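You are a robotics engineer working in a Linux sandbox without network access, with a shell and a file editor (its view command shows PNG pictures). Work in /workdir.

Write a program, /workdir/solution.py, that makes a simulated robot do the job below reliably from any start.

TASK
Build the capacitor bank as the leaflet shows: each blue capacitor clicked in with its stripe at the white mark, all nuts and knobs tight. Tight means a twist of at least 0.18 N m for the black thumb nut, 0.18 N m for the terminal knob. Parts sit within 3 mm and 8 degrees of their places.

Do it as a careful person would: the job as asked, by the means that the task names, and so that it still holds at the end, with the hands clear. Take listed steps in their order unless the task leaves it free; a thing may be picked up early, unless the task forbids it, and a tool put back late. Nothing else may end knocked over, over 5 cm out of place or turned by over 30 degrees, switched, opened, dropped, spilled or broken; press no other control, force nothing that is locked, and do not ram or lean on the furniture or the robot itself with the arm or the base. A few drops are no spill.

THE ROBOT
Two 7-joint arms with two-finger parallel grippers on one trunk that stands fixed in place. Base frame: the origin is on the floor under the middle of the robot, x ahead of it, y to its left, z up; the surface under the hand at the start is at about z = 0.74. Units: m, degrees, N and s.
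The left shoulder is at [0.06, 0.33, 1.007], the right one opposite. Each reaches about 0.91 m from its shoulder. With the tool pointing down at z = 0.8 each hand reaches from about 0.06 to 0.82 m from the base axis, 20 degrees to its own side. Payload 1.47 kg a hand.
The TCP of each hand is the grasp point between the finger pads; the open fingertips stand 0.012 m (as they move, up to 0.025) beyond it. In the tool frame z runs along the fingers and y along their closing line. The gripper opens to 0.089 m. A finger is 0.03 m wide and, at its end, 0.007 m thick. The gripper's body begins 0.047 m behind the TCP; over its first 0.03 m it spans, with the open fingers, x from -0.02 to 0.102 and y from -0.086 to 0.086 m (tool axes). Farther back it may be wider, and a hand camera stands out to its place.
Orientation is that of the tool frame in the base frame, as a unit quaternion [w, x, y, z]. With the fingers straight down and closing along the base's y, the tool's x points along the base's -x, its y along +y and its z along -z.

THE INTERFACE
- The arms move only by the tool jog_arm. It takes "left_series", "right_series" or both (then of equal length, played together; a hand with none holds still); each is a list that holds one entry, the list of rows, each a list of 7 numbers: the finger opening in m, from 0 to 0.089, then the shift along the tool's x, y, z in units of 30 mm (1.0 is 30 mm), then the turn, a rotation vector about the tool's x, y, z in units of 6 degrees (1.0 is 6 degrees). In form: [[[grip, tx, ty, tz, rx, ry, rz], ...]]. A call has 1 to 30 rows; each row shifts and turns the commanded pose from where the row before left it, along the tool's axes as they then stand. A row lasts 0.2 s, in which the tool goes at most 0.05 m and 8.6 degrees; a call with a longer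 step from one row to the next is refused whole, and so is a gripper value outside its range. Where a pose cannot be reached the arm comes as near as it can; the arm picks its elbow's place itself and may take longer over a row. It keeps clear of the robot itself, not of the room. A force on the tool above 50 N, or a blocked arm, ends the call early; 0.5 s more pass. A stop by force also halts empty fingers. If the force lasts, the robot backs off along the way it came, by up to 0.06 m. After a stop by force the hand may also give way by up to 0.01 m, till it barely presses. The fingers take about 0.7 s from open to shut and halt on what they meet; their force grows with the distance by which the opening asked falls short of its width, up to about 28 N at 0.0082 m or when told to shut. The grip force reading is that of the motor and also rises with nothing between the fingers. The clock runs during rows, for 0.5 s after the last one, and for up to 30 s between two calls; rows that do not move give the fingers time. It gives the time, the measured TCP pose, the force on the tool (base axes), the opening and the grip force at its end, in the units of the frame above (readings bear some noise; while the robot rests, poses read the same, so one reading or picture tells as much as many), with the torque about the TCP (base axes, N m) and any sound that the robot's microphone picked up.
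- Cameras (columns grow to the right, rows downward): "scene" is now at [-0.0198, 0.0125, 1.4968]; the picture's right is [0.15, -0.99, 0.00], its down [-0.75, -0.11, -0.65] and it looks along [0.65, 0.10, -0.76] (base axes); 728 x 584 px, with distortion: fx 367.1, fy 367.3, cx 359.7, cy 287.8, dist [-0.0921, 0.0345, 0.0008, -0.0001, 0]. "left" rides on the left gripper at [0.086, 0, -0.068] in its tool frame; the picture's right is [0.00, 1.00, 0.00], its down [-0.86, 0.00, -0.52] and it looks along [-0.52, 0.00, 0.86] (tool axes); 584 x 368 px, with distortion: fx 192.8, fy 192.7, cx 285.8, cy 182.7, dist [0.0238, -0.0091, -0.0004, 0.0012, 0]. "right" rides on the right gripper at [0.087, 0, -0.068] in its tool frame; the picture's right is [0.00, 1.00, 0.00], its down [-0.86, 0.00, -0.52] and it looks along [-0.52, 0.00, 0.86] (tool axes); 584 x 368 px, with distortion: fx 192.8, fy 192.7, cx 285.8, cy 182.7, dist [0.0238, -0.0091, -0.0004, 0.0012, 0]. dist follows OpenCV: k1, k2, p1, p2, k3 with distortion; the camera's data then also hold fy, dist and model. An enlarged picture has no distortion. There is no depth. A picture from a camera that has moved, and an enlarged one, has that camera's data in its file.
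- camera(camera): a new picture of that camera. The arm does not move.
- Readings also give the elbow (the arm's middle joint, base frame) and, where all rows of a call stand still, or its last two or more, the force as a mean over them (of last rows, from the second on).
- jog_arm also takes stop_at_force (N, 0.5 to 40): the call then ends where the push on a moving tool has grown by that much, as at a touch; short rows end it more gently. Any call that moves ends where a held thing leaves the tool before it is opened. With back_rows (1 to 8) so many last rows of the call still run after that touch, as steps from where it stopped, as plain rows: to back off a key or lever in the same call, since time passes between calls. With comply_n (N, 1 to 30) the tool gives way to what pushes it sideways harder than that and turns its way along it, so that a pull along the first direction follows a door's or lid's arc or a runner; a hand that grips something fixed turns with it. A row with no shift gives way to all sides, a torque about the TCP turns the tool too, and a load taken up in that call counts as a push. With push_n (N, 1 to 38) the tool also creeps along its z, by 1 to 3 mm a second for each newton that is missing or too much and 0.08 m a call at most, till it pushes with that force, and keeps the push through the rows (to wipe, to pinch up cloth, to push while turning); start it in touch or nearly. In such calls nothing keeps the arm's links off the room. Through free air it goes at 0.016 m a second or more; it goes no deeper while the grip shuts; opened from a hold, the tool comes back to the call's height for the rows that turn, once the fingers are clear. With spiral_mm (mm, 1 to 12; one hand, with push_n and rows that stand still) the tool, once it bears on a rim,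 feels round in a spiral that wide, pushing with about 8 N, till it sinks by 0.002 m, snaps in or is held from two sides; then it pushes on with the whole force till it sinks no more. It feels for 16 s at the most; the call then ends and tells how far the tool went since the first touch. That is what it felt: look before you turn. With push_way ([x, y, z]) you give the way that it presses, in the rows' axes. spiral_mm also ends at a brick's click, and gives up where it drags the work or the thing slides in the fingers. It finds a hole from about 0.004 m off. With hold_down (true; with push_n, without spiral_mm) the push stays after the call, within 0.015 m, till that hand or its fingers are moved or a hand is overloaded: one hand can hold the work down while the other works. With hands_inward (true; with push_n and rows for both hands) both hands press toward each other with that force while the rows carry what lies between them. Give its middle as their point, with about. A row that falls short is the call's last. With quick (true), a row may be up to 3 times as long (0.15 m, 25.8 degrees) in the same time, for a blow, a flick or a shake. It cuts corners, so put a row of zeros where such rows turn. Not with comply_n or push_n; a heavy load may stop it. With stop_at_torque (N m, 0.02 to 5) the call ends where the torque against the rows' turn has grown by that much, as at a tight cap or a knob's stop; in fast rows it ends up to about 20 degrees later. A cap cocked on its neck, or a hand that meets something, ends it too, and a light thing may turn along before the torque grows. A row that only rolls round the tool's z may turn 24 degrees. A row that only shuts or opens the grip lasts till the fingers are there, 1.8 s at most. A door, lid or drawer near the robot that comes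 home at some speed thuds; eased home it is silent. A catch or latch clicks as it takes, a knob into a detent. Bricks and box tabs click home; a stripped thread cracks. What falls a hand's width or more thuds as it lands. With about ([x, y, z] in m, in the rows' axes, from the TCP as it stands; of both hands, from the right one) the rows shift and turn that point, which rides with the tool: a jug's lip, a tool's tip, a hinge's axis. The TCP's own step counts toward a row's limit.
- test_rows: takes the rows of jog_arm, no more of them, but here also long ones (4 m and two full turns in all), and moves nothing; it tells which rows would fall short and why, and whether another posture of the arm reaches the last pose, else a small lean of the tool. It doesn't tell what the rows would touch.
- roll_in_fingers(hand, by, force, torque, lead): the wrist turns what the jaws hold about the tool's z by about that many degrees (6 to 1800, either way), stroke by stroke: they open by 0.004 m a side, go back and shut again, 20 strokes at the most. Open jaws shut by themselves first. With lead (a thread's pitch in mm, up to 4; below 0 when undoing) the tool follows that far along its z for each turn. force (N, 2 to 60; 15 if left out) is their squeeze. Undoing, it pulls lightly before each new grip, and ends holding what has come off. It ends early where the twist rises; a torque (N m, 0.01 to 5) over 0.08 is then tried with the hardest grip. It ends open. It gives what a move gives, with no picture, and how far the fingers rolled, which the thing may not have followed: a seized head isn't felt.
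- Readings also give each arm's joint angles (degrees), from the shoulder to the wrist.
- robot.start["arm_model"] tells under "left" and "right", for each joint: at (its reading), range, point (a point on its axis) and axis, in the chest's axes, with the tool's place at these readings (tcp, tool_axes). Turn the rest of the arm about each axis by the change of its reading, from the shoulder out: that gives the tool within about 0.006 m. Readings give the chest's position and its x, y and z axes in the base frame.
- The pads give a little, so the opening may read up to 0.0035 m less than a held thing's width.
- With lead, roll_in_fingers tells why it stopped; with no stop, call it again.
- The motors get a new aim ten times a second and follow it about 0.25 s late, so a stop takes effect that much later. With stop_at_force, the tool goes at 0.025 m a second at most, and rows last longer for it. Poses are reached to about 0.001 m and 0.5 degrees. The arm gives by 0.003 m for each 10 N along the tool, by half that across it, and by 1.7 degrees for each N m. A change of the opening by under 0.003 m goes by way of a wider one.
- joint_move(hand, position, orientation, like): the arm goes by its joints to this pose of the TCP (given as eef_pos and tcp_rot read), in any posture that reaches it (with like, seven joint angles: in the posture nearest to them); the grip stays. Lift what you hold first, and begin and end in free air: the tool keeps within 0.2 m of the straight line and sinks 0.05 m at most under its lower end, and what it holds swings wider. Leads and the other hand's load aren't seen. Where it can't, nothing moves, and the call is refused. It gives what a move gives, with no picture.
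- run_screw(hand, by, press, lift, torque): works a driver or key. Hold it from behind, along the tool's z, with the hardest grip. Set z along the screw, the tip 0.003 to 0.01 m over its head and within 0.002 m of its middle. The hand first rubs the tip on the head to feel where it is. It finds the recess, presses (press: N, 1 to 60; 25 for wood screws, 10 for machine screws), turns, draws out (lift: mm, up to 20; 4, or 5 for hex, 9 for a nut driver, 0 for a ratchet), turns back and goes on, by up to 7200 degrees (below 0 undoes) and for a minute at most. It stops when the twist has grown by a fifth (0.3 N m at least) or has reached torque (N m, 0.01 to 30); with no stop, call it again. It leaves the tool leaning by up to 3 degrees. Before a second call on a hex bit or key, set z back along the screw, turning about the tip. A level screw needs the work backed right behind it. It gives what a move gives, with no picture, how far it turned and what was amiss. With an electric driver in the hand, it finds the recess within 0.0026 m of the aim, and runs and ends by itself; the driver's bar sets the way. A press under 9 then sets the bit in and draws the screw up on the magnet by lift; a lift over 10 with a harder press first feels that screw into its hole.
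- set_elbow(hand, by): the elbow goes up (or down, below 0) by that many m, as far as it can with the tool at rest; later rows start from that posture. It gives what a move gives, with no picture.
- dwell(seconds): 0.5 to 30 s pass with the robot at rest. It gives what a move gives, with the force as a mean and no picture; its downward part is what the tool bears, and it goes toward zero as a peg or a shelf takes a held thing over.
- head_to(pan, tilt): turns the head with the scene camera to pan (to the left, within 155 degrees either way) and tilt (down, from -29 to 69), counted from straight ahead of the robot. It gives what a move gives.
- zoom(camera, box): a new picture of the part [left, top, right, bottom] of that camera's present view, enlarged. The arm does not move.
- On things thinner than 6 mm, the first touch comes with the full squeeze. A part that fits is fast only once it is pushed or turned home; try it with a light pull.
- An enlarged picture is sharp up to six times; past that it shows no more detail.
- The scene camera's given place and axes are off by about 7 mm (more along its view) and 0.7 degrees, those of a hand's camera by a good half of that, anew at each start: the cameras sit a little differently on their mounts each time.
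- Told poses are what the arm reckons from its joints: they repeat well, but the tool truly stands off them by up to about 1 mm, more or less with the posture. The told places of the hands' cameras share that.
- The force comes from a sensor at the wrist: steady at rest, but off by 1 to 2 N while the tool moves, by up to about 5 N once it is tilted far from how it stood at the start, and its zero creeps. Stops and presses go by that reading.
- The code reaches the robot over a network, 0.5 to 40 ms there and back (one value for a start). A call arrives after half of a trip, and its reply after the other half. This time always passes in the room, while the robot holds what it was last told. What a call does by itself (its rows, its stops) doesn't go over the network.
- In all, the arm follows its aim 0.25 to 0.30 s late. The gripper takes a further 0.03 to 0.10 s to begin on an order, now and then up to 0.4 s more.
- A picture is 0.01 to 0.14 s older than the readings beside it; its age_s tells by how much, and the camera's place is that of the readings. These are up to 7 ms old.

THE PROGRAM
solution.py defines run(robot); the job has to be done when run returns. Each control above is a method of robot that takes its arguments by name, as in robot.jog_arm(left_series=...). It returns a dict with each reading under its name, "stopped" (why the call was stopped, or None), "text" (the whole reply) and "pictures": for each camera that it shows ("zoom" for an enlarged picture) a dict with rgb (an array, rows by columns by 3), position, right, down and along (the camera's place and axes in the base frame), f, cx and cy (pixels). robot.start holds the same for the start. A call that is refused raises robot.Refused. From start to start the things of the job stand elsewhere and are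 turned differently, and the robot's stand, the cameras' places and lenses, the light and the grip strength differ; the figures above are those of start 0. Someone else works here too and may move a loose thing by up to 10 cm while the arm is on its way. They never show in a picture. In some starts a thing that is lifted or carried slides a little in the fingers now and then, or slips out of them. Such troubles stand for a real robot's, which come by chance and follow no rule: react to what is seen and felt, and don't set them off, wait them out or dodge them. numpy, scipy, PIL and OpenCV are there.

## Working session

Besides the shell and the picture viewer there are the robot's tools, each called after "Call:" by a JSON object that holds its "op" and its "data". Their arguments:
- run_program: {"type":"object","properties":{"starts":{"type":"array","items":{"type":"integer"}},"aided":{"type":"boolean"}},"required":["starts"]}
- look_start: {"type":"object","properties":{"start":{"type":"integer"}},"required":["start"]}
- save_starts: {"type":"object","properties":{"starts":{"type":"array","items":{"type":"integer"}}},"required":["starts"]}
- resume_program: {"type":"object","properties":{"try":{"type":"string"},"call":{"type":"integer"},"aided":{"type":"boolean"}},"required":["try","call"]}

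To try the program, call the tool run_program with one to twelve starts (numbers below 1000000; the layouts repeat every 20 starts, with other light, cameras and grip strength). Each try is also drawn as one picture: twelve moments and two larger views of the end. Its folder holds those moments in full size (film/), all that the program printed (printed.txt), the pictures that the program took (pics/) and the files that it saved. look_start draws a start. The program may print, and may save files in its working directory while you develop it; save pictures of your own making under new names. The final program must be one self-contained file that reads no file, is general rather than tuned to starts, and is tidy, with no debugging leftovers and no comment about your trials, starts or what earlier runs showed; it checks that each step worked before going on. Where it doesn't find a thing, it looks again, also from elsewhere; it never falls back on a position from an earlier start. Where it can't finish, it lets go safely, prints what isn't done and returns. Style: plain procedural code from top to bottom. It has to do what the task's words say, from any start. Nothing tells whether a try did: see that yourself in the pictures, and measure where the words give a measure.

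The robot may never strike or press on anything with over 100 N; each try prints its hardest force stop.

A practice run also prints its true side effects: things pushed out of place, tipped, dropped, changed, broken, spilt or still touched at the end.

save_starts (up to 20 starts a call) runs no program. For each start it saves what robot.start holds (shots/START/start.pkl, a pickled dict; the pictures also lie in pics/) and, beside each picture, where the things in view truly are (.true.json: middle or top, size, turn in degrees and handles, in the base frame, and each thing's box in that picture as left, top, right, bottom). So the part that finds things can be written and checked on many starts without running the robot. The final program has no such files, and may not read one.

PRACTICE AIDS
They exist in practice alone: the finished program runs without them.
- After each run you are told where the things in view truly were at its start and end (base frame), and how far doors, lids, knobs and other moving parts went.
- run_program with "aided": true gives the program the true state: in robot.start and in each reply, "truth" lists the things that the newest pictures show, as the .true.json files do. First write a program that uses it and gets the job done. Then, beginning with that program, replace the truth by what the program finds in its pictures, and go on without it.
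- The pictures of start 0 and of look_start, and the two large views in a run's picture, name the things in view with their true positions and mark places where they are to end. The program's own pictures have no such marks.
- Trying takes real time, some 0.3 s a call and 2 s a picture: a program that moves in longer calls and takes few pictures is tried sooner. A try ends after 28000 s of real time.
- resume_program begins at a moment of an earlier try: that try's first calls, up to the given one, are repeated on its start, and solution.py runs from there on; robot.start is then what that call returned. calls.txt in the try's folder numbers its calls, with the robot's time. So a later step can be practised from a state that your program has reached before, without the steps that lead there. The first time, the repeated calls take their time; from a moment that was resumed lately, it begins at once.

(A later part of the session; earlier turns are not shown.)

View /workdir/pics/a.png

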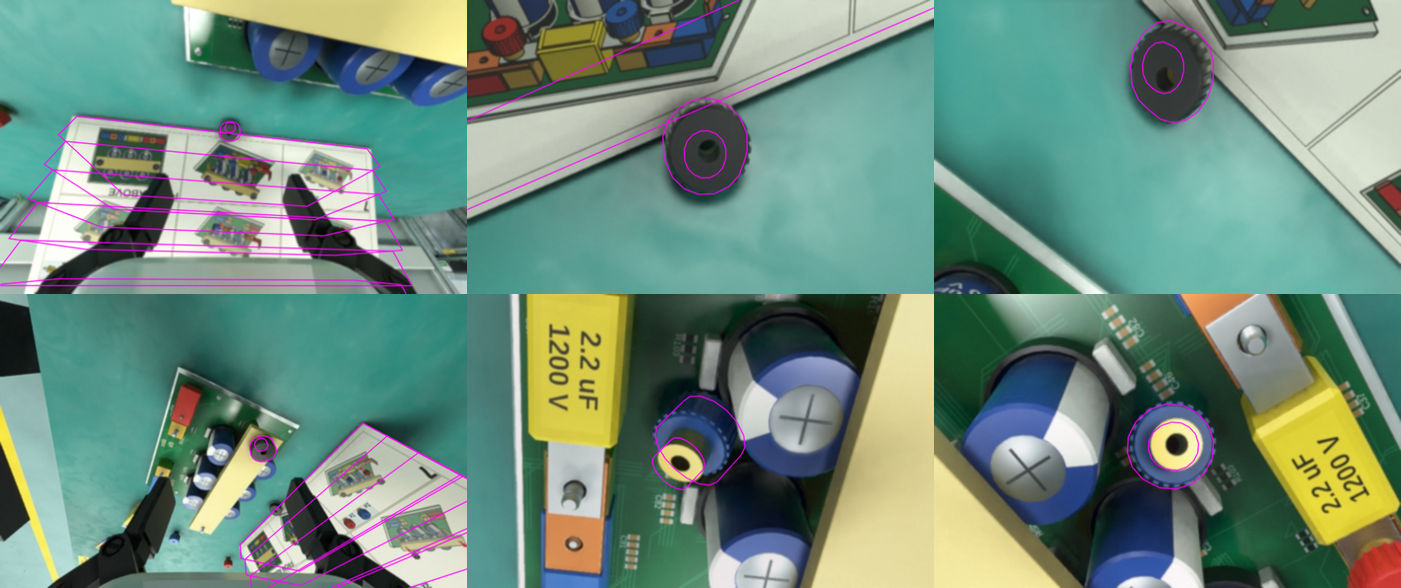

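```bash
cd /workdir/dev; ls; wc -l src/*.py; cat mk.sh; cat src/a_model.py
```

```text
ba0.py
ba1.py
bak
cams.pkl
camsR.pkl
e1.py
e10.py
e11.py
e2.py
e3.py
e4.py
e5.py
e6.py
e7.py
e8.py
e9.py
e_.py
ed.py
exp.py
harness.py
inject.py
k.sh
l.sh
m.sh
m_board.py
m_parts.py
m_parts2.py
main.py
meas.py
mk.sh
mont.py
off.py
resume.py
rs.sh
show.py
src
sv.py
t1.py
t10.py
t11.py
t12.py
t2.py
t3.py
t4.py
t5.py
t6.py
t7.py
t8.py
t9.py
t_.py
tri.py
v.py
x1.py
xlib.py
ylib.py
  297 src/a_model.py
  445 src/b_see.py
  285 src/c_move.py
  286 src/d_look.py
  628 src/e_work.py
 1941 total
#!/bin/bash
cd /workdir/dev; cat src/*.py > main.py; cat main.py "$@" > ../solution.py; python3 -m py_compile ../solution.py && python3 -m pyflakes main.py 2>/dev/null; true
"""Builds the capacitor bank that the leaflet shows.

Lengths are in mm and angles in degrees. A pose is a 4x4 matrix in the base frame, with z counted
from the bench top. Every thing is a dict with its kind and its pose; a part's origin is in its
underside. The scene camera finds the things, the hand cameras measure them.
"""
import contextlib
import functools
import itertools
import re

import cv2
import numpy as np
from numpy.linalg import inv, norm
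from scipy.optimize import least_squares
from scipy.sparse import coo_matrix
from scipy.sparse.csgraph import dijkstra
from scipy.spatial.transform import Rotation

BENCH = np.array([0.0, 0.0, 740.0])
SHOULDER = {"left": np.array([60.0, 330.0, 267.0]), "right": np.array([60.0, -330.0, 267.0])}
FLIP = np.diag([1.0, -1, -1, 1])
RANDOM = np.random.default_rng(0)


# ---------------------------------------------------------------- poses

def pose(x=0.0, y=0.0, z=0.0, yaw=0.0):
    c, s = np.cos(np.radians(yaw)), np.sin(np.radians(yaw))
    return np.array([[c, -s, 0, x], [s, c, 0, y], [0, 0, 1, z], [0, 0, 0, 1]])


def frame(axes, origin):
    out = np.eye(4)
    out[:3, :3], out[:3, 3] = axes, origin
    return out


def motion(steps):
    """Poses from steps, each a shift and a rotation vector."""
    steps = np.asarray(steps, float)
    flat = steps.reshape(-1, 6)
    out = np.tile(np.eye(4), (len(flat), 1, 1))
    out[:, :3, :3] = Rotation.from_rotvec(np.radians(flat[:, 3:])).as_matrix()
    out[:, :3, 3] = flat[:, :3]
    return out.reshape(steps.shape[:-1] + (4, 4))


def step_of(at):
    return np.r_[at[:3, 3], Rotation.from_matrix(at[:3, :3]).as_rotvec(degrees=True)]


def placed(poses, points):
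    return np.asarray(points, float) @ np.swapaxes(poses[..., :3, :3], -1, -2) + poses[..., None, :3, 3]


def wrap(angle):
    return (angle + 180) % 360 - 180


def direction(vector):
    return np.degrees(np.arctan2(vector[1], vector[0]))


def lean_of(at):
    """The angle between a part's own z and the vertical."""
    return np.degrees(np.arccos(np.clip(at[2, 2], -1, 1)))


def tool_pose(position, heading, tilt=0.0, roll=0.0):
    """Fingers down and the camera's side towards heading; a tilt above 0 lifts the camera."""
    return pose(*position, heading) @ FLIP @ motion([0, 0, 0, roll, tilt, 0])


def heading_of(tool):
    return direction(tool[:2, 1]) + 90


# ---------------------------------------------------------------- the parts' shapes

STOCK = {"strap": 1, "snubber": 1, "capacitor": 6, "red bar": 1, "blue bar": 1, "red knob": 1, "blue knob": 1, "nut": 2}
THREADED = ("nut", "red knob", "blue knob")
ROUND = ("capacitor", *THREADED)
CUPS = [(x, y) for y in (58, -4) for x in (-52, 0, 52)]

# How well each colour in a picture fits a material, its own colour first. Shade, glare and mirroring give the others.
LOOKS = {
    "blue": {"blue": 1, "black": 0.45, "grey": 0.3, "white": 0.3, "teal": 0.15},
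    "red": {"red": 1, "copper": 0.6, "white": 0.3},
    "copper": {"copper": 1, "yellow": 0.8, "white": 0.75, "black": 0.4, "green": 0.3},
    "yellow": {"yellow": 1, "copper": 0.7, "white": 0.2},
    "brass": {"yellow": 1, "copper": 1, "green": 0.6, "black": 0.5, "grey": 0.4, "white": 0.6},
    "black": {"black": 1, "grey": 1, "white": 0.3, "green": 0.3, "yellow": 0.2, "teal": 0.15},
    "white": {"white": 1, "grey": 0.9, "black": 0.3},
    "metal": dict.fromkeys(("white", "grey", "black", "green", "teal"), 1),
    "green": {"green": 1, "white": 0.8, "teal": 0.5, "grey": 0.35, "black": 0.35, "yellow": 0.3},
    "mat": {"teal": 1, "white": 0.3, "green": 0.4, "grey": 0.2, "black": 0.15},
    "print": dict.fromkeys(("white", "grey", "black", "blue", "red", "copper", "yellow", "green", "teal"), 1),
}
MATERIALS = list(LOOKS)


def block(x0, x1, y0, y1, z0, z1, material):
    (x0, x1), (y0, y1) = sorted((x0, x1)), sorted((y0, y1))
    return np.array([[x0, y0], [x1, y0], [x1, y1], [x0, y1]], float), z0, z1, material


def rod(x, y, radius, z0, z1, material):
    angles = np.arange(16) * np.pi / 8
    return np.c_[x + radius * np.cos(angles), y + radius * np.sin(angles)], z0, z1, material


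def bar_solids(material):
    return [block(-11, 34, -10, 10, 0, 4, "copper"), block(34, 70, -10.5, 10.5, 0, 4.2, material),
            block(65.5, 70, -10.5, 10.5, 4.2, 22, material), block(66, 69.5, -10, 10, 22, 34, "copper")]


def knob_solids(material):
    return [rod(0, 0, 7, 0, 9, "brass"), rod(0, 0, 13, 9, 22.8, material)]


def board_solids():
    solids = [block(-116, 116, -96, 96, 0, 3, "white"), block(-110, 110, -90, 90, 3, 14, "green")]
    for x, y in CUPS:
        solids += [rod(x, y, 21, 14, 24, "black"), block(x - 8, x + 8, y - 26, y - 21, 14, 24, "white")]
    for side, material in ((-1, "red"), (1, "blue")):
        solids += [rod(92 * side, 27, 6, 14, 64, "brass"), rod(92 * side, 27, 3, 64, 82.5, "white"),
                   block(55 * side, 103 * side, -79, -55, 14, 34, material),
                   block(31 * side, 55 * side, -78, -56, 14, 34, "brass"),
                   rod(43 * side, -67, 3, 34, 48.2, "white")]
    return solids


SOLIDS = {
    "board": board_solids(),
    "leaflet": [block(-210, 210, 12 * k - 96, 96 - 12 * k, 33 * k, 33 * k + 33, "print") for k in range(8)],
    "strap": [block(-106, 106, -20, 20, 0, 10, "yellow")],
    "snubber": [block(-23, 23, -13, 13, 0, 34, "yellow"), block(-53, -23, -9, 9, 23, 24, "white"),
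                block(23, 53, -9, 9, 23, 24, "white")],
    "capacitor": [rod(0, 0, 17.4, 0, 50, "blue"), rod(0, 0, 9.5, 49, 50.1, "metal"),
                  block(-6.5, 6.5, -17.5, -9.5, 7, 50.1, "white")],
    "red bar": bar_solids("red"),
    "blue bar": bar_solids("blue"),
    "red knob": knob_solids("red"),
    "blue knob": knob_solids("blue"),
    "nut": [rod(0, 0, 6.8, 0, 5, "brass"), rod(0, 0, 13, 5, 16, "black")],
}
MAIN_MATERIAL = {"board": "green", "leaflet": "white", "strap": "yellow", "snubber": "yellow",
                 "capacitor": "blue", "red bar": "red", "blue bar": "blue", "red knob": "red",
                 "blue knob": "blue", "nut": "black"}


def corners(solid):
    outline, z0, z1, _ = solid
    return np.vstack([np.c_[outline, np.full(len(outline), z)] for z in (z0, z1)])


def faces(solid):
    """The outward normals of a solid's faces, and how far along them the faces lie."""
    outline, z0, z1, _ = solid
    sides = np.roll(outline, -1, 0) - outline
    normals = np.c_[sides[:, 1], -sides[:, 0], np.zeros(len(sides))]
    return np.vstack([normals, (0, 0, 1), (0, 0, -1)]), np.r_[(normals[:, :2] * outline).sum(1), z1, -z0]


def within(outline, points):
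    sides = np.roll(outline, -1, 0) - outline
    offsets = points[:, None, :2] - outline
    return (sides[:, 0] * offsets[..., 1] >= sides[:, 1] * offsets[..., 0]).all(1)


def spread(low, high, pitch):
    count = max(1, round((high - low) / pitch))
    return low + (np.arange(count) + 0.5) * (high - low) / count, (high - low) / count


def skin(solids, pitch):
    """Samples of the outer surface, as rows of point, normal, area and material."""
    out = []
    for solid in solids:
        outline, z0, z1, material = solid
        (xs, dx), (ys, dy) = (spread(outline[:, k].min(), outline[:, k].max(), pitch) for k in (0, 1))
        grid = np.array(list(itertools.product(xs, ys)))
        rows = [[x, y, z, 0, 0, up, dx * dy] for x, y in grid[within(outline, grid)] for z, up in ((z0, -1), (z1, 1))]
        zs, dz = spread(z0, z1, pitch)
        for start, end in zip(outline, np.roll(outline, -1, 0)):
            along = (end - start) / norm(end - start)
            lengths, dl = spread(0, norm(end - start), pitch)
            rows += [[*(start + t * along), z, along[1], -along[0], 0, dl * dz] for t in lengths for z in zs]
        rows = np.c_[rows, np.full(len(rows), MATERIALS.index(material))]
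        for other in solids:
            probe = rows[:, :3] + 0.05 * rows[:, 3:6]
            rows = rows[~(within(other[0], probe) & (probe[:, 2] > other[1]) & (probe[:, 2] < other[2]))]
        out.append(rows)
    return np.vstack(out)


CORNERS = {kind: np.vstack([corners(solid) for solid in solids]) for kind, solids in SOLIDS.items()}
MIDDLE = {kind: (points.min(0) + points.max(0)) / 2 for kind, points in CORNERS.items()}
SIZE = {kind: norm(points - MIDDLE[kind], axis=1).max() for kind, points in CORNERS.items()}
PITCH = {kind: 2.5 + size / 14 for kind, size in SIZE.items()}
SKIN = {kind: skin(SOLIDS[kind], pitch) for kind, pitch in PITCH.items()}
# The leaflet is known by its foot: a white strip with the mat round it.
SKIN["leaflet"] = skin([block(-210, 210, -96, -56, 0, 1, "white"), block(-250, 250, -136, -56, 0, 0.5, "mat")], 9)


def corners_of(thing):
    return placed(thing["pose"], CORNERS[thing["kind"]])


def turned_about(kind, at, flip, yaw):
    """A part's pose after turns about its x and then its z, through its middle."""
    return at @ pose(*MIDDLE[kind]) @ motion([0, 0, 0, flip, 0, 0]) @ pose(yaw=yaw) @ pose(*-MIDDLE[kind])


def middle_of(thing):
    return placed(thing["pose"], [MIDDLE[thing["kind"]]])[0]


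# An edge sample is a point, its outward normal, the colour weights that are higher inside than
# outside (OTHER for any change), and where it shows: on the side far from the camera, the near side, or on any.
FAR, NEAR, ANY = -1, 1, 0
BLUER, REDDER, WARMER = (0, -1, 1), (1, -1, 0), (1, 0, -1)
LIGHTER, DARKER, HOLLOW, OTHER = (1, 0, 0), (0, -1, 0), (-0.5, -0.3, -0.3), (0, 0, 0)


def ring(x, y, z, radius, weights, shows, count):
    angles = (np.arange(count) + 0.5) * 2 * np.pi / count
    return [[x + radius * c, y + radius * s, z, c, s, 0, *weights, shows] for c, s in zip(np.cos(angles), np.sin(angles))]


def border(x0, x1, y0, y1, z, weights, shows, count, skip=None):
    """A rectangle's sides, without the one whose outward normal has the x given as skip."""
    (x0, x1), rows = sorted((x0, x1)), []
    for t in np.linspace(0.15, 0.85, count):
        x, y = x0 + t * (x1 - x0), y0 + t * (y1 - y0)
        rows += [[x, y0, z, 0, -1], [x, y1, z, 0, 1], [x0, y, z, -1, 0], [x1, y, z, 1, 0]]
    return [[*row, 0, *weights, shows] for row in rows if row[3] != skip]


def board_edges():
    rows = []
    for x, y in CUPS:
        for pad in (y - 6, y + 6):
            rows += border(x - 4.56, x + 4.56, pad - 2.07, pad + 2.07, 14.2, LIGHTER, ANY, 2)
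        wall = ring(x, y, 14, 20.85, DARKER, NEAR, 24) + ring(x, y, 23.6, 20.85, DARKER, FAR, 24)
        rows += [row for row in wall if row[4] > -0.8]
        rows += border(x - 8.05, x + 8.05, y - 26.05, y - 21, 23, LIGHTER, FAR, 3)
    for side, weights in ((-1, REDDER), (1, BLUER)):
        rows += border(55 * side, 103 * side, -79.05, -54.95, 32.86, weights, FAR, 8, -side)
        rows += border(55 * side, 102 * side, -79.05, -54.95, 14.9, weights, NEAR, 8, -side)
        rows += border(31 * side, 55 * side, -78.04, -55.96, 32.7, WARMER, FAR, 5, side)
        rows += ring(104 * side, -33, 14.84, 2.85, LIGHTER, ANY, 10) + ring(104 * side, 84, 14.84, 2.85, LIGHTER, ANY, 10)
    return rows


def bar_edges(weights):
    return (border(-11, 34, -9.85, 9.85, 4, OTHER, ANY, 12) + ring(0, 0, 4, 3.7, OTHER, ANY, 20) + ring(22, 0, 4, 3.1, OTHER, ANY, 16)
            + border(34, 70, -10.5, 10.5, 4.1, weights, FAR, 4, 1) + border(66, 69.5, -9.8, 9.8, 33.8, OTHER, FAR, 6))


def knob_edges(weights):
    return (ring(0, 0, 21.6, 13.1, weights, FAR, 40) + ring(0, 0, 9.6, 13.1, weights, NEAR, 40)
            + ring(0, 0, 22.8, 3.28, HOLLOW, ANY, 32))


EDGES = {kind: np.array(rows, float) for kind, rows in {
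    "board": board_edges(),
    "strap": border(-106, 106, -20, 20, 9.7, OTHER, FAR, 20) + border(-106, 106, -20, 20, 0.3, OTHER, NEAR, 20)
    + ring(-92, 0, 10, 3.6, HOLLOW, ANY, 20) + ring(92, 0, 10, 3.6, HOLLOW, ANY, 20),
    "snubber": border(-23, 23, -13, 13, 31.4, WARMER, FAR, 6)
    + sum((border(32 * side, 52.85 * side, -8.85, 8.85, 24, OTHER, ANY, 8, -side)
           + ring(43 * side, 0, 24, 3.8, OTHER, ANY, 20) for side in (-1, 1)), []),
    "capacitor": ring(0, 0, 49.6, 17.1, OTHER, FAR, 48) + ring(0, 0, 1.6, 17.4, BLUER, NEAR, 48)
    + ring(0, 0, 50, 16.6, OTHER, NEAR, 40) + ring(0, 0, 50, 9.47, OTHER, ANY, 40),
    "red bar": bar_edges(REDDER),
    "blue bar": bar_edges(BLUER),
    "red knob": knob_edges(REDDER),
    "blue knob": knob_edges(BLUER),
    "nut": ring(0, 0, 16, 11.8, OTHER, ANY, 40) + ring(0, 0, 5.5, 12.9, DARKER, NEAR, 24) + ring(0, 0, 16, 3.28, HOLLOW, ANY, 32),
}.items()}


def tip_reach(width):
    """How far the fingertips stand beyond the TCP at this opening."""
    return np.sqrt(55 ** 2 - (width / 2 - 9) ** 2) - 30


def hand_solids(width):
    """The fingers with their links, the gripper's body, the camera and the wrist, in the tool frame."""
    tip, pad = tip_reach(width), width / 2
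    solids = [block(-22, 102, -86, 86, -80, -47, "black"), block(66, 114, -47, 47, -100, -56, "black"),
              rod(0, 0, 55, -280, -80, "black")]
    for side in (-1, 1):
        for thickness, low, high in ((7, 0, 11), (13, 11, 30), (20, 30, 44), (31, 44, 57), (43, 57, 72)):
            solids.append(block(-15, 15, side * pad, side * (pad + thickness), tip - high, tip - low, "black"))
    return solids
```

```bash
cd /workdir/dev; cat src/b_see.py
```

```text
# ---------------------------------------------------------------- pictures

def new_view(rgb, camera, focal, centre, cover=()):
    """A picture with maps of how well it fits each material; cover lists the point sets whose hulls hide the bench."""
    smooth = cv2.GaussianBlur(rgb.astype(np.float32), (0, 0), 0.7)
    view = {"rgb": smooth, "pose": camera, "f": focal, "centre": np.array(centre, float)}
    view["open"] = 1 - painted(view, cover, 1.5)
    clipped = ramp(smooth, 245, 255) * ramp(smooth.min(2, keepdims=True), 245, 225)
    red, green, blue = cv2.split(smooth + 8 + 40 * clipped)
    r, b, light = np.log(red / green), np.log(blue / green), np.maximum(np.maximum(red, green), blue)
    grey = ramp(r, -0.36, -0.24) * ramp(r, 0.2, 0.1) * ramp(b, -0.24, -0.14) * ramp(b, 0.3, 0.2)
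    teal = ramp(r, -0.3, -0.42) * ramp(b, 0.2, 0.1)
    dim = light / np.average(light, weights=teal + 1e-3)
    dark = np.maximum(ramp(dim, 0.62, 0.48) * ramp(r, -0.66, -0.5), ramp(dim, 0.36, 0.26)) * ramp(abs(b), 0.3, 0.2) * ramp(r, 0.3, 0.15)
    shares = {
        "blue": ramp(b, 0.15, 0.3),
        "red": ramp(r, 0.35, 0.6) * ramp(b, -0.4, -0.25),
        "copper": ramp(r, -0.05, 0.1) * ramp(b, -0.1, -0.25),
        "yellow": ramp(r, -0.35, -0.2) * ramp(r, 0.35, 0.2) * ramp(b, -0.14, -0.24),
        "black": dark,
        "grey": grey * ramp(dim, 0.35, 0.48) * ramp(dim, 1.15, 0.95),
        "white": grey * ramp(dim, 0.8, 1.0),
        "green": teal * (1 - dark) * ramp(b, -0.24, -0.34),
        "teal": teal * (1 - dark) * ramp(b, -0.34, -0.24),
    }
    view["fits"] = np.array([np.max([fit * shares[colour] for colour, fit in looks.items()], axis=0) for looks in LOOKS.values()])
    return view


def ramp(values, zero, one):
    return np.clip((values - zero) / (one - zero), 0, 1)


def project(view, points):
    local = placed(inv(view["pose"]), points)
    depth = np.maximum(local[..., 2], 1)
    return view["f"] * local[..., :2] / depth[..., None] + view["centre"], depth


def in_picture(view, pixels, margin=0):
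    height, width = view["rgb"].shape[:2]
    return ((pixels >= margin) & (pixels <= (width - 1 - margin, height - 1 - margin))).all(-1)


def sample(image, pixels):
    pixels = pixels.astype(np.float32)
    return cv2.remap(image, pixels[..., 0], pixels[..., 1], cv2.INTER_LINEAR, borderMode=cv2.BORDER_REPLICATE)


def point_at(view, pixel, height):
    ray = view["pose"][:3, :3] @ np.r_[(np.asarray(pixel) - view["centre"]) / view["f"], 1]
    return view["pose"][:3, 3] + ray * (height - view["pose"][2, 3]) / min(ray[2], -0.05)


def painted(view, hulls, margin):
    """A mask of the pixels that these point sets, grown by the margin, cover."""
    mask = np.zeros(view["rgb"].shape[:2], np.uint8)
    for points in hulls:
        pixels, depth = project(view, points)
        if depth.min() > 8:
            hull = cv2.convexHull(pixels.round().astype(np.int32))
            cv2.fillConvexPoly(mask, hull, 1)
            cv2.polylines(mask, [hull], True, 1, 1 + round(2 * margin * view["f"] / depth.mean()))
    return mask.astype(np.float32)


def hulls_of(things):
    return [placed(thing["pose"], corners(solid)) for thing in things for solid in SOLIDS[thing["kind"]]]


def bench_to_picture(view):
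    (cx, cy), focal = view["centre"], view["f"]
    return np.array([[focal, 0, cx], [0, focal, cy], [0, 0, 1]]) @ inv(view["pose"])[:3, [0, 1, 3]]


def render(view, things):
    """For each pixel, the material that these things on the bench would show there, and one over its depth."""
    (height, width), (backdrop, to_backdrop) = view["rgb"].shape[:2], WORLD["backdrop"]
    materials = cv2.warpPerspective(backdrop, bench_to_picture(view) @ inv(to_backdrop), (width, height),
                                    flags=cv2.INTER_NEAREST, borderValue=MATERIALS.index("mat"))
    nearness = np.zeros((height, width), np.float32)
    xs, ys = ((np.arange(size, dtype=np.float32) - centre) / view["f"] for size, centre in zip((width, height), view["centre"].tolist()))
    for thing in things:
        camera = inv(thing["pose"]) @ view["pose"]
        for solid in SOLIDS[thing["kind"]]:
            pixels, _ = project(view, placed(thing["pose"], corners(solid)))
            (x0, y0), (x1, y1) = np.clip([pixels.min(0), pixels.max(0) + 2], 0, (width, height)).astype(int)
            normals, offsets = faces(solid)
            gaps = offsets - normals @ camera[:3, 3] + 1e-6
            if x0 < x1 and y0 < y1 and gaps.min() < 0:
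                slopes = (normals @ camera[:3, :3] / gaps[:, None]).astype(np.float32)[:, :, None, None]
                planes = slopes[:, 0] * xs[x0:x1] + (slopes[:, 1] * ys[y0:y1, None] + slopes[:, 2])
                entry = planes[gaps < 0].min(0)
                hit = (entry > planes[gaps > 0].max(0)) & (entry > nearness[y0:y1, x0:x1])
                nearness[y0:y1, x0:x1][hit], materials[y0:y1, x0:x1][hit] = entry[hit], MATERIALS.index(solid[3])
    return materials, nearness


GRID_LOW, GRID_SHAPE = np.array([-100, -1100]), (2200, 1400)


def height_map(things, margin=0):
    """The top of these things, grown by the margin, over each square mm of the bench. The thin studs are always grown."""
    heights = np.zeros(GRID_SHAPE, np.int16)
    for points in sorted(hulls_of(things), key=lambda points: points[:, 2].max()):
        hull = cv2.convexHull((points[:, :2] - GRID_LOW).round().astype(np.int32))
        cv2.fillConvexPoly(heights, hull, round(points[:, 2].max()))
        grown = max(margin, 3 * (np.ptp(hull, axis=0).max() < 8))
        if grown:
            cv2.polylines(heights, [hull], True, round(points[:, 2].max()), 2 * grown)
    return heights


def height_at(heights, points):
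    cells = np.clip((points[..., :2] - GRID_LOW).round().astype(int), 0, np.array(GRID_SHAPE[::-1]) - 1)
    return heights[cells[..., 1], cells[..., 0]]


def in_sight(view, points, heights):
    """Which points are in the picture with nothing before them. Low things like the cups don't count."""
    pixels, _ = project(view, points)
    rays = view["pose"][:3, 3] - points
    path = points[:, None] + (rays / norm(rays, axis=1)[:, None])[:, None] * np.arange(3, 90, 2)[:, None]
    blocked = (height_at(heights, path) > np.maximum(path[..., 2], 25)).any(1)
    return in_picture(view, pixels, 4) & ~blocked & (sample(view["open"], pixels[None])[0] > 0.9)


# ---------------------------------------------------------------- finding things by their colours

def evidence(view, kind, others):
    """What a view says for a thing of this kind, besides the others.

    For each of its materials, "gain" is how much better that fits a pixel than what the others would show
    there, and "scope" how much better it could fit at best.
    """
    materials, nearness = render(view, others)
    scale = view["f"] / max(view["pose"][2, 3], 100)
    slack = np.ones((2 * round(0.6 * scale + 0.5) + 1,) * 2, np.uint8)
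    expected = {MATERIALS[k]: cv2.dilate((materials == k).astype(np.uint8), slack).astype(np.float32)
                for k in np.flatnonzero(np.bincount(materials.ravel()))}
    known = np.max([mask * view["fits"][MATERIALS.index(other)] for other, mask in expected.items()], axis=0)
    gain, scope = np.zeros((2, *view["fits"].shape), np.float32)
    for k in np.unique(SKIN[kind][:, 7].astype(int)):
        colour = next(iter(LOOKS[MATERIALS[k]]))
        better = view["fits"][k] - (0.6 if kind == "leaflet" else known)
        gain[k] = cv2.GaussianBlur(better * view["open"], (0, 0), 0.2 * PITCH[kind] * scale)
        scope[k] = view["open"] * (1 - np.max([mask * LOOKS[other].get(colour, 0) for other, mask in expected.items()], axis=0))
    return {"view": view, "gain": gain, "scope": scope, "nearness": nearness}


def agreement(kind, poses, proofs, layer="gain"):
    """For each pose, the sum of that layer over the pixels that the thing would cover, and their number."""
    points, normals, areas, materials = np.split(SKIN[kind], (3, 6, 7), 1)
    total, covered = np.zeros(len(poses)), np.zeros(len(poses)) + 1e-6
    for proof in proofs:
        view, (height, width) = proof["view"], proof["nearness"].shape
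        seen = (inv(view["pose"]) @ poses).astype(np.float32)
        x, y, depth = np.moveaxis(seen[:, :3, :3] @ points.T.astype(np.float32) + seen[:, :3, 3:], 1, 0)
        camera = -(seen[:, :3, :3] * seen[:, :3, 3:]).sum(1)
        depth = np.maximum(depth, 10)
        weights = np.maximum(camera @ normals.T - (normals * points).sum(1), 0) * areas[:, 0] / (depth * depth * depth)
        columns, rows = (view["f"] * along / depth + centre + 0.5 for along, centre in zip((x, y), view["centre"].tolist()))
        cells = np.clip(rows, 0, height - 1).astype(int) * width + np.clip(columns, 0, width - 1).astype(int)
        shown = (columns > 0) & (columns < width) & (rows > 0) & (rows < height) & ((depth - 3) * proof["nearness"].take(cells) < 1)
        total += (weights * shown * proof[layer].take(cells + materials[:, 0].astype(int) * height * width)).sum(1)
        covered += weights.sum(1)
    return total, covered


def search_pose(kind, seeds, proofs, scatter, on_bench=True, rounds=14):
    """The pose near the seeds that fits the evidence best, and its share of what could agree, less the share of its colour round it.

    The scatter of the trial shifts and turns, in base axes, shrinks from round to round.
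    """
    best = np.array(seeds)
    for k in range(rounds):
        steps = RANDOM.normal(size=(len(best), 240 // len(best) + 12, 6)) * scatter * 0.06 ** (k / (rounds - 1))
        steps[:, 0] = 0
        middles = placed(best, [MIDDLE[kind]])
        trials = motion(steps) @ best[:, None]
        trials[..., :3, 3] += middles + steps[..., :3] - placed(trials, [MIDDLE[kind]])[..., 0, :]
        lowest = placed(trials, CORNERS[kind])[..., 2].min(-1)
        trials[..., 2, 3] -= lowest if on_bench else np.minimum(lowest, 0)
        total = agreement(kind, trials.reshape(-1, 4, 4), proofs)[0].reshape(steps.shape[:2])
        order = np.argsort(-total.max(1))[:max(1, int(len(best) * 0.75))]
        best = trials[order, total.argmax(1)[order]]
    scope, covered = agreement(kind, best[:1], proofs, "scope")
    hulls = hulls_of([{"kind": kind, "pose": best[0]}])
    halos = [proof["gain"][MATERIALS.index(MAIN_MATERIAL[kind])][painted(proof["view"], hulls, 8) > painted(proof["view"], hulls, 3)]
             for proof in proofs]
    return best[0], total.max() / max(scope[0], 0.3 * covered[0]) - (kind in STOCK) * np.maximum(np.concatenate(halos + [[0]]), 0).mean()


def seeds_at(kind, point, upright=True):
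    """Poses of a part about this point: upright ones, or ones on each of its sides."""
    turns = [(0, 0)] if upright else [(0, 0), (180, 0), (90, 0), (-90, 0), (0, 90), (0, -90)]
    yaws = range(0, 360, 30 if upright else 60)
    return [pose(*point, yaw) @ motion([0, 0, 0, *turn, 0]) @ pose(*-MIDDLE[kind]) for turn in turns for yaw in yaws]


def blobs(kind, proofs):
    """The views and middles of the patches of the kind's main material, those of the most fitting size first."""
    main, found = MATERIALS.index(MAIN_MATERIAL[kind]), []
    expected = SKIN[kind][SKIN[kind][:, 7] == main, 6].sum() / 4
    for proof in proofs:
        view = proof["view"]
        _, _, stats, centres = cv2.connectedComponentsWithStats((proof["gain"][main] > 0.35).astype(np.uint8))
        for area, centre in zip(stats[1:, 4], centres[1:]):
            point = point_at(view, centre, 15)
            ratio = area * (project(view, [point])[1][0] / view["f"]) ** 2 / expected
            near = min(norm(point - shoulder) for shoulder in SHOULDER.values()) < 1000 or kind == "board"
            if ratio > 0.08 and near and room_to_edge(point) > (-30 if WORLD["slipped"] and kind in ROUND else 8):
                found.append((abs(np.log(ratio)), view, centre))
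    return [entry[1:] for entry in sorted(found, key=lambda entry: entry[0])]


# ---------------------------------------------------------------- measuring things by their edges

def find_edges(view, edges, at, window):
    """For edge samples, the strongest fitting step of colour within the window across each."""
    points, outward = placed(at, edges[:, :3]), edges[:, 3:6] @ at[:3, :3].T
    pixels, depth = project(view, points)
    along = project(view, points + 0.1 * np.cross(at[:3, 2], outward))[0] - pixels
    along /= norm(along, axis=1)[:, None] + 1e-9
    across = along[:, ::-1] * (1, -1)
    across *= np.sign(((project(view, points + 0.1 * outward)[0] - pixels) * across).sum(1))[:, None]
    reach = np.maximum(window * view["f"] / depth, 2)
    pitch = np.maximum(reach / 16, 0.35)
    offsets = np.arange(-20, 21) * pitch[:, None]
    line = pixels[:, None] + offsets[..., None] * across[:, None]
    profile = sum(sample(view["rgb"], line + k * along[:, None]) for k in (-1.5, 0, 1.5)) / 3
    change, offsets, weights = profile[:, :-4] - profile[:, 4:], offsets[:, 2:-2], edges[:, None, 6:9]
    slope = np.where(weights.any(2), (change * weights).sum(2), 0.6 * norm(change, axis=2))
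    peak = (slope * np.exp(-0.5 * (offsets / reach[:, None]) ** 2))[:, 1:-1].argmax(1) + 1
    rows = np.arange(len(edges))
    before, top, after = (slope[rows, peak + k] for k in (-1, 0, 1))
    offset = offsets[rows, peak] + pitch * np.clip(0.5 * (before - after) / np.minimum(before - 2 * top + after, -1e-6), -0.5, 0.5)
    found = (top > 6) & (top >= before) & (top >= after)
    return edges[found, :3], (pixels + offset[:, None] * across)[found], across[found]


def fit_edges(kind, start, views, heights, doubt, axes=np.eye(3), windows=(3, 2, 1, 0.6, 0.5)):
    """Refines a pose, whose shifts and turns in these axes are in doubt by that much.

    Returns the pose, the share of visible edge samples that fit it, and the doubt that remains.
    """
    pivot, change, at = frame(axes, start[:3, 3]), np.zeros(6), start
    for window in windows:
        matches, expected = [], 0
        for view in views:
            points, outward = placed(at, EDGES[kind][:, :3]), EDGES[kind][:, 3:6] @ at[:3, :3].T
            facing = ((view["pose"][:3, 3] - points) * outward).sum(1) * EDGES[kind][:, 9] >= 0
            edges = EDGES[kind][facing & in_sight(view, points, heights)]
            expected += len(edges)
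            if len(edges):
                matches.append((view, *find_edges(view, edges, at, window)))
        for _ in range(3):
            normal, slope, fitting = np.diag(1 / np.square(doubt)), -change / np.square(doubt), 0
            for view, points, targets, across in matches:
                world = placed(at, points)
                pixels, depth = project(view, world)
                inward = -((pixels - view["centre"]) * across).sum(1) / view["f"]
                pull = np.c_[across, inward] @ view["pose"][:3, :3].T @ axes * (view["f"] / depth)[:, None]
                jacobian = np.c_[pull, np.radians(np.cross((world - at[:3, 3]) @ axes, pull))]
                misses = ((targets - pixels) * across).sum(1)
                noise = np.maximum(0.3 * window * view["f"] / depth, 0.45)
                weights = 0.25 / (noise ** 2 + misses ** 2)
                normal += jacobian.T @ (jacobian * weights[:, None])
                slope += jacobian.T @ (misses * weights)
                fitting += (abs(misses) < 2 * noise).sum()
            change = change + np.linalg.solve(normal, slope)
            at = pivot @ motion(change) @ inv(pivot) @ start
    return at, fitting / max(expected, 20), np.sqrt(np.diag(inv(normal)))


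def top_of_capacitor(view, at, radii):
    """The colours on circles about a capacitor's top, by radius and by degree from its x."""
    angles = np.radians(np.arange(360))
    points = np.stack([np.outer(radii, np.cos(angles)), np.outer(radii, np.sin(angles)), np.full((len(radii), 360), 50)], -1)
    return sample(view["rgb"], project(view, placed(at, points))[0])


def turned_to_stripe(view, at):
    """The capacitor's pose turned so that its white sector is at -y, and how clearly that shows."""
    colours = top_of_capacitor(view, at, np.arange(11, 16)).mean(0) + 8
    whiteness = np.log(colours[:, 0] / colours[:, 2])
    sector = np.convolve(np.tile(whiteness, 3), np.ones(45) / 45, "same")[360:720]
    peak = sector.argmax()
    return at @ pose(yaw=peak + 90), sector[peak] - np.roll(sector, -peak)[50:310].max()


def turned_to_cross(view, at):
    """The capacitor's pose turned by the least angle that lays its axes on the cross in its top."""
    shade = top_of_capacitor(view, at, np.arange(2.5, 6.1, 0.5)).sum(2)
    arms = (shade / shade.mean(1)[:, None]).mean(0).reshape(4, 90).mean(0)
    return at @ pose(yaw=(np.convolve(np.tile(arms, 3), np.hanning(13), "same")[90:180].argmin() + 45) % 90 - 45)


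def turned_to_label(view, at):
    """The snubber's pose turned so that the longer line of its label is at -y."""
    xs, ys = np.meshgrid(np.arange(-17, 17.1, 0.5), np.arange(-9, 9.1, 0.5))
    shade = sample(view["rgb"], project(view, placed(at, np.stack([xs, ys, np.full(xs.shape, 34)], -1)))[0])[..., 0]
    ink = 1 - shade / cv2.morphologyEx(shade + 1, cv2.MORPH_CLOSE, np.ones((9, 9)))
    return at @ pose(yaw=180 * ((np.maximum(ink - 0.08, 0) * np.sign(ys) * xs ** 2).sum() > 0))


# ---------------------------------------------------------------- what stands on the bench

THINGS = []
MISSES = []
FAILED_PICKS = []
WORLD = {"backdrop": (np.full((1, 1), MATERIALS.index("mat"), np.uint8), np.eye(3)), "heard": [], "searched": False, "slipped": False}


def things_but(*left_out):
    return [thing for thing in THINGS if not any(thing is other for other in left_out)]


def loose(kind=None):
    return [thing for thing in THINGS if thing["kind"] in STOCK and "seat" not in thing and kind in (None, thing["kind"])]


def forget(thing):
    THINGS[:] = things_but(thing)


def give_up(thing):
    """Forgets a part that wasn't where it was seen. What shows near there counts for less from then on."""
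    forget(thing)
    MISSES.append((thing["kind"], middle_of(thing)))


def missing(kind):
    return STOCK[kind] - sum(thing["kind"] == kind for thing in THINGS)


def room_to_edge(point):
    return cv2.pointPolygonTest(WORLD["outline"], (float(point[0]), float(point[1])), True)


def find_bench(view):
    """Notes the outline of the mat, the board and the leaflet. Tells whether the board was there."""
    red, green, _ = cv2.split(view["rgb"] + 8)
    mask = ((view["fits"][MATERIALS.index("mat")] > 0.55) & (red < 0.64 * green)).astype(np.uint8)
    contours, _ = cv2.findContours(cv2.morphologyEx(mask, cv2.MORPH_OPEN, np.ones((5, 5))), cv2.RETR_EXTERNAL, cv2.CHAIN_APPROX_SIMPLE)
    if not contours:
        return False
    hull = cv2.convexHull(max(contours, key=cv2.contourArea))[:, 0]
    WORLD["outline"] = cv2.boxPoints(cv2.minAreaRect(np.array([point_at(view, pixel, 0)[:2] for pixel in hull], np.float32)))
    proofs = [evidence(view, "board", [])]
    fits = [search_pose("board", seeds_at("board", point_at(view, pixel, 14)), proofs, (15, 15, 0, 0, 0, 12))
            for _, pixel in blobs("board", proofs)[:2]]
    at, share = max(fits, key=lambda fit: fit[1], default=(None, 0))
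    if share < 0.4:
        return False
    at, _, _ = fit_edges("board", at, [view], height_map([]), (5, 5, 0.01, 0.01, 0.01, 2), windows=(6, 4, 3, 2))
    WORLD["board"] = {"kind": "board", "pose": at}
    seeds = [pose(at[0, 3] + x, at[1, 3] + y, 0, -90) for x in (250, 300, 350, 400) for y in range(-240, 241, 80)]
    at, share = search_pose("leaflet", seeds, [evidence(view, "leaflet", [WORLD["board"]])], (30, 30, 0, 0, 0, 8), rounds=24)
    THINGS[:] = [WORLD["board"]] + [{"kind": "leaflet", "pose": at}] * bool(share > 0.3)
    return True


def on_mat(thing):
    return corners_of(thing)[:, 2].min() < 1.5


def over_board(point, margin=2):
    return bool((abs(placed(inv(WORLD["board"]["pose"]), [point])[0, :2]) < (116 + margin, 96 + margin)).all())


def recheck(view, radius=np.inf):
    """Follows the parts on the mat that this view shows within the radius. Forgets those that are gone, and tells whether any is."""
    count = len(THINGS)
    for thing in filter(on_mat, loose()):
        kind, at = thing["kind"], thing["pose"]
        if norm(middle_of(thing)[:2] - view["pose"][:2, 3]) > radius or not in_picture(view, project(view, corners_of(thing))[0]).all():
            continue
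        proofs = [evidence(view, kind, things_but(thing))]
        if np.divide(*agreement(kind, at[None], proofs, "scope"))[0] > 0.55:
            found, share = search_pose(kind, [at], proofs, (3, 3, 0, 0, 0, 4), rounds=8)
            if share < 0.3:
                forget(thing)
            elif share > 0.6:
                thing["pose"] = found
    return len(THINGS) < count


def discover(views, radius=np.inf):
    """Adds the missing parts that these views show within the radius, at rough poses.

    Once a part has slipped, what shows in line with the board may lie on it, and takes two views.
    """
    for upright, least in ((True, 0.7), (True, 0.5), (False, 0.4)):
        for kind in STOCK:
            while missing(kind) > 0:
                proofs, fits = [evidence(view, kind, THINGS) for view in views], []
                for view, pixel in blobs(kind, proofs):
                    point = point_at(view, pixel, MIDDLE[kind][2])
                    over = [place for place in (point_at(view, pixel, height) for height in (30, 55, 85))
                            if WORLD["slipped"] and over_board(place, 5)]
                    if (len(fits) > 2 + len(views) or norm(point[:2] - view["pose"][:2, 3]) > radius
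                            or over and (upright or len(views) < 2)):
                        continue
                    if upright:
                        fit = search_pose(kind, seeds_at(kind, point), proofs, (10, 10, 0, 0, 0, 15))
                    else:
                        seeds = sum((seeds_at(kind, place, False) for place in [point, *over]), [])
                        fit = search_pose(kind, seeds, proofs, (8, 8, 6, 15, 15, 15), not over, 18)
                    middle = placed(fit[0], [MIDDLE[kind]])[0]
                    misses = sum(kind == other and norm(middle - place) < 40 for other, place in MISSES)
                    if over or not over_board(middle):
                        fits.append((fit[0], fit[1] - 0.12 * misses))
                        if fits[-1][1] > 0.8:
                            break
                at, share = max(fits, key=lambda fit: fit[1], default=(None, 0))
                if share < least:
                    break
                THINGS.append({"kind": kind, "pose": at})


def note_backdrop(view):
    """With every part found, notes the bench's own yellow and black marks, so that none is taken for a lost part later."""
    backdrop, bare = render(view, [])[0], painted(view, hulls_of(THINGS), 25) == 0
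    for kind in ("nut", "strap"):
        material = MATERIALS.index(MAIN_MATERIAL[kind])
        marks = bare & (evidence(view, kind, THINGS)["gain"][material] > 0.2)
        backdrop[cv2.morphologyEx(marks.astype(np.uint8), cv2.MORPH_CLOSE, np.ones((7, 7))) > 0] = material
    WORLD["backdrop"] = backdrop, bench_to_picture(view)


def mosaic(tiles):
    """One picture from enlarged parts of the same view, with its focal length and centre."""
    focal = min(tile["f"] for tile in tiles)
    spans = np.array([[(np.array(corner) - (tile["cx"], tile["cy"])) / tile["f"] * focal
                       for corner in ((0, 0), tile["rgb"].shape[1::-1])] for tile in tiles])
    centre = -spans[:, 0].min(0)
    size = (spans[:, 1].max(0) + centre).astype(int)
    rgb = np.zeros((size[1], size[0], 3), np.uint8)
    for tile, span in zip(tiles, spans):
        warp = np.c_[np.eye(2) * focal / tile["f"], span[0] + centre]
        cv2.warpAffine(np.ascontiguousarray(tile["rgb"]), warp, tuple(size), rgb, borderMode=cv2.BORDER_TRANSPARENT)
    return rgb, focal, centre
```

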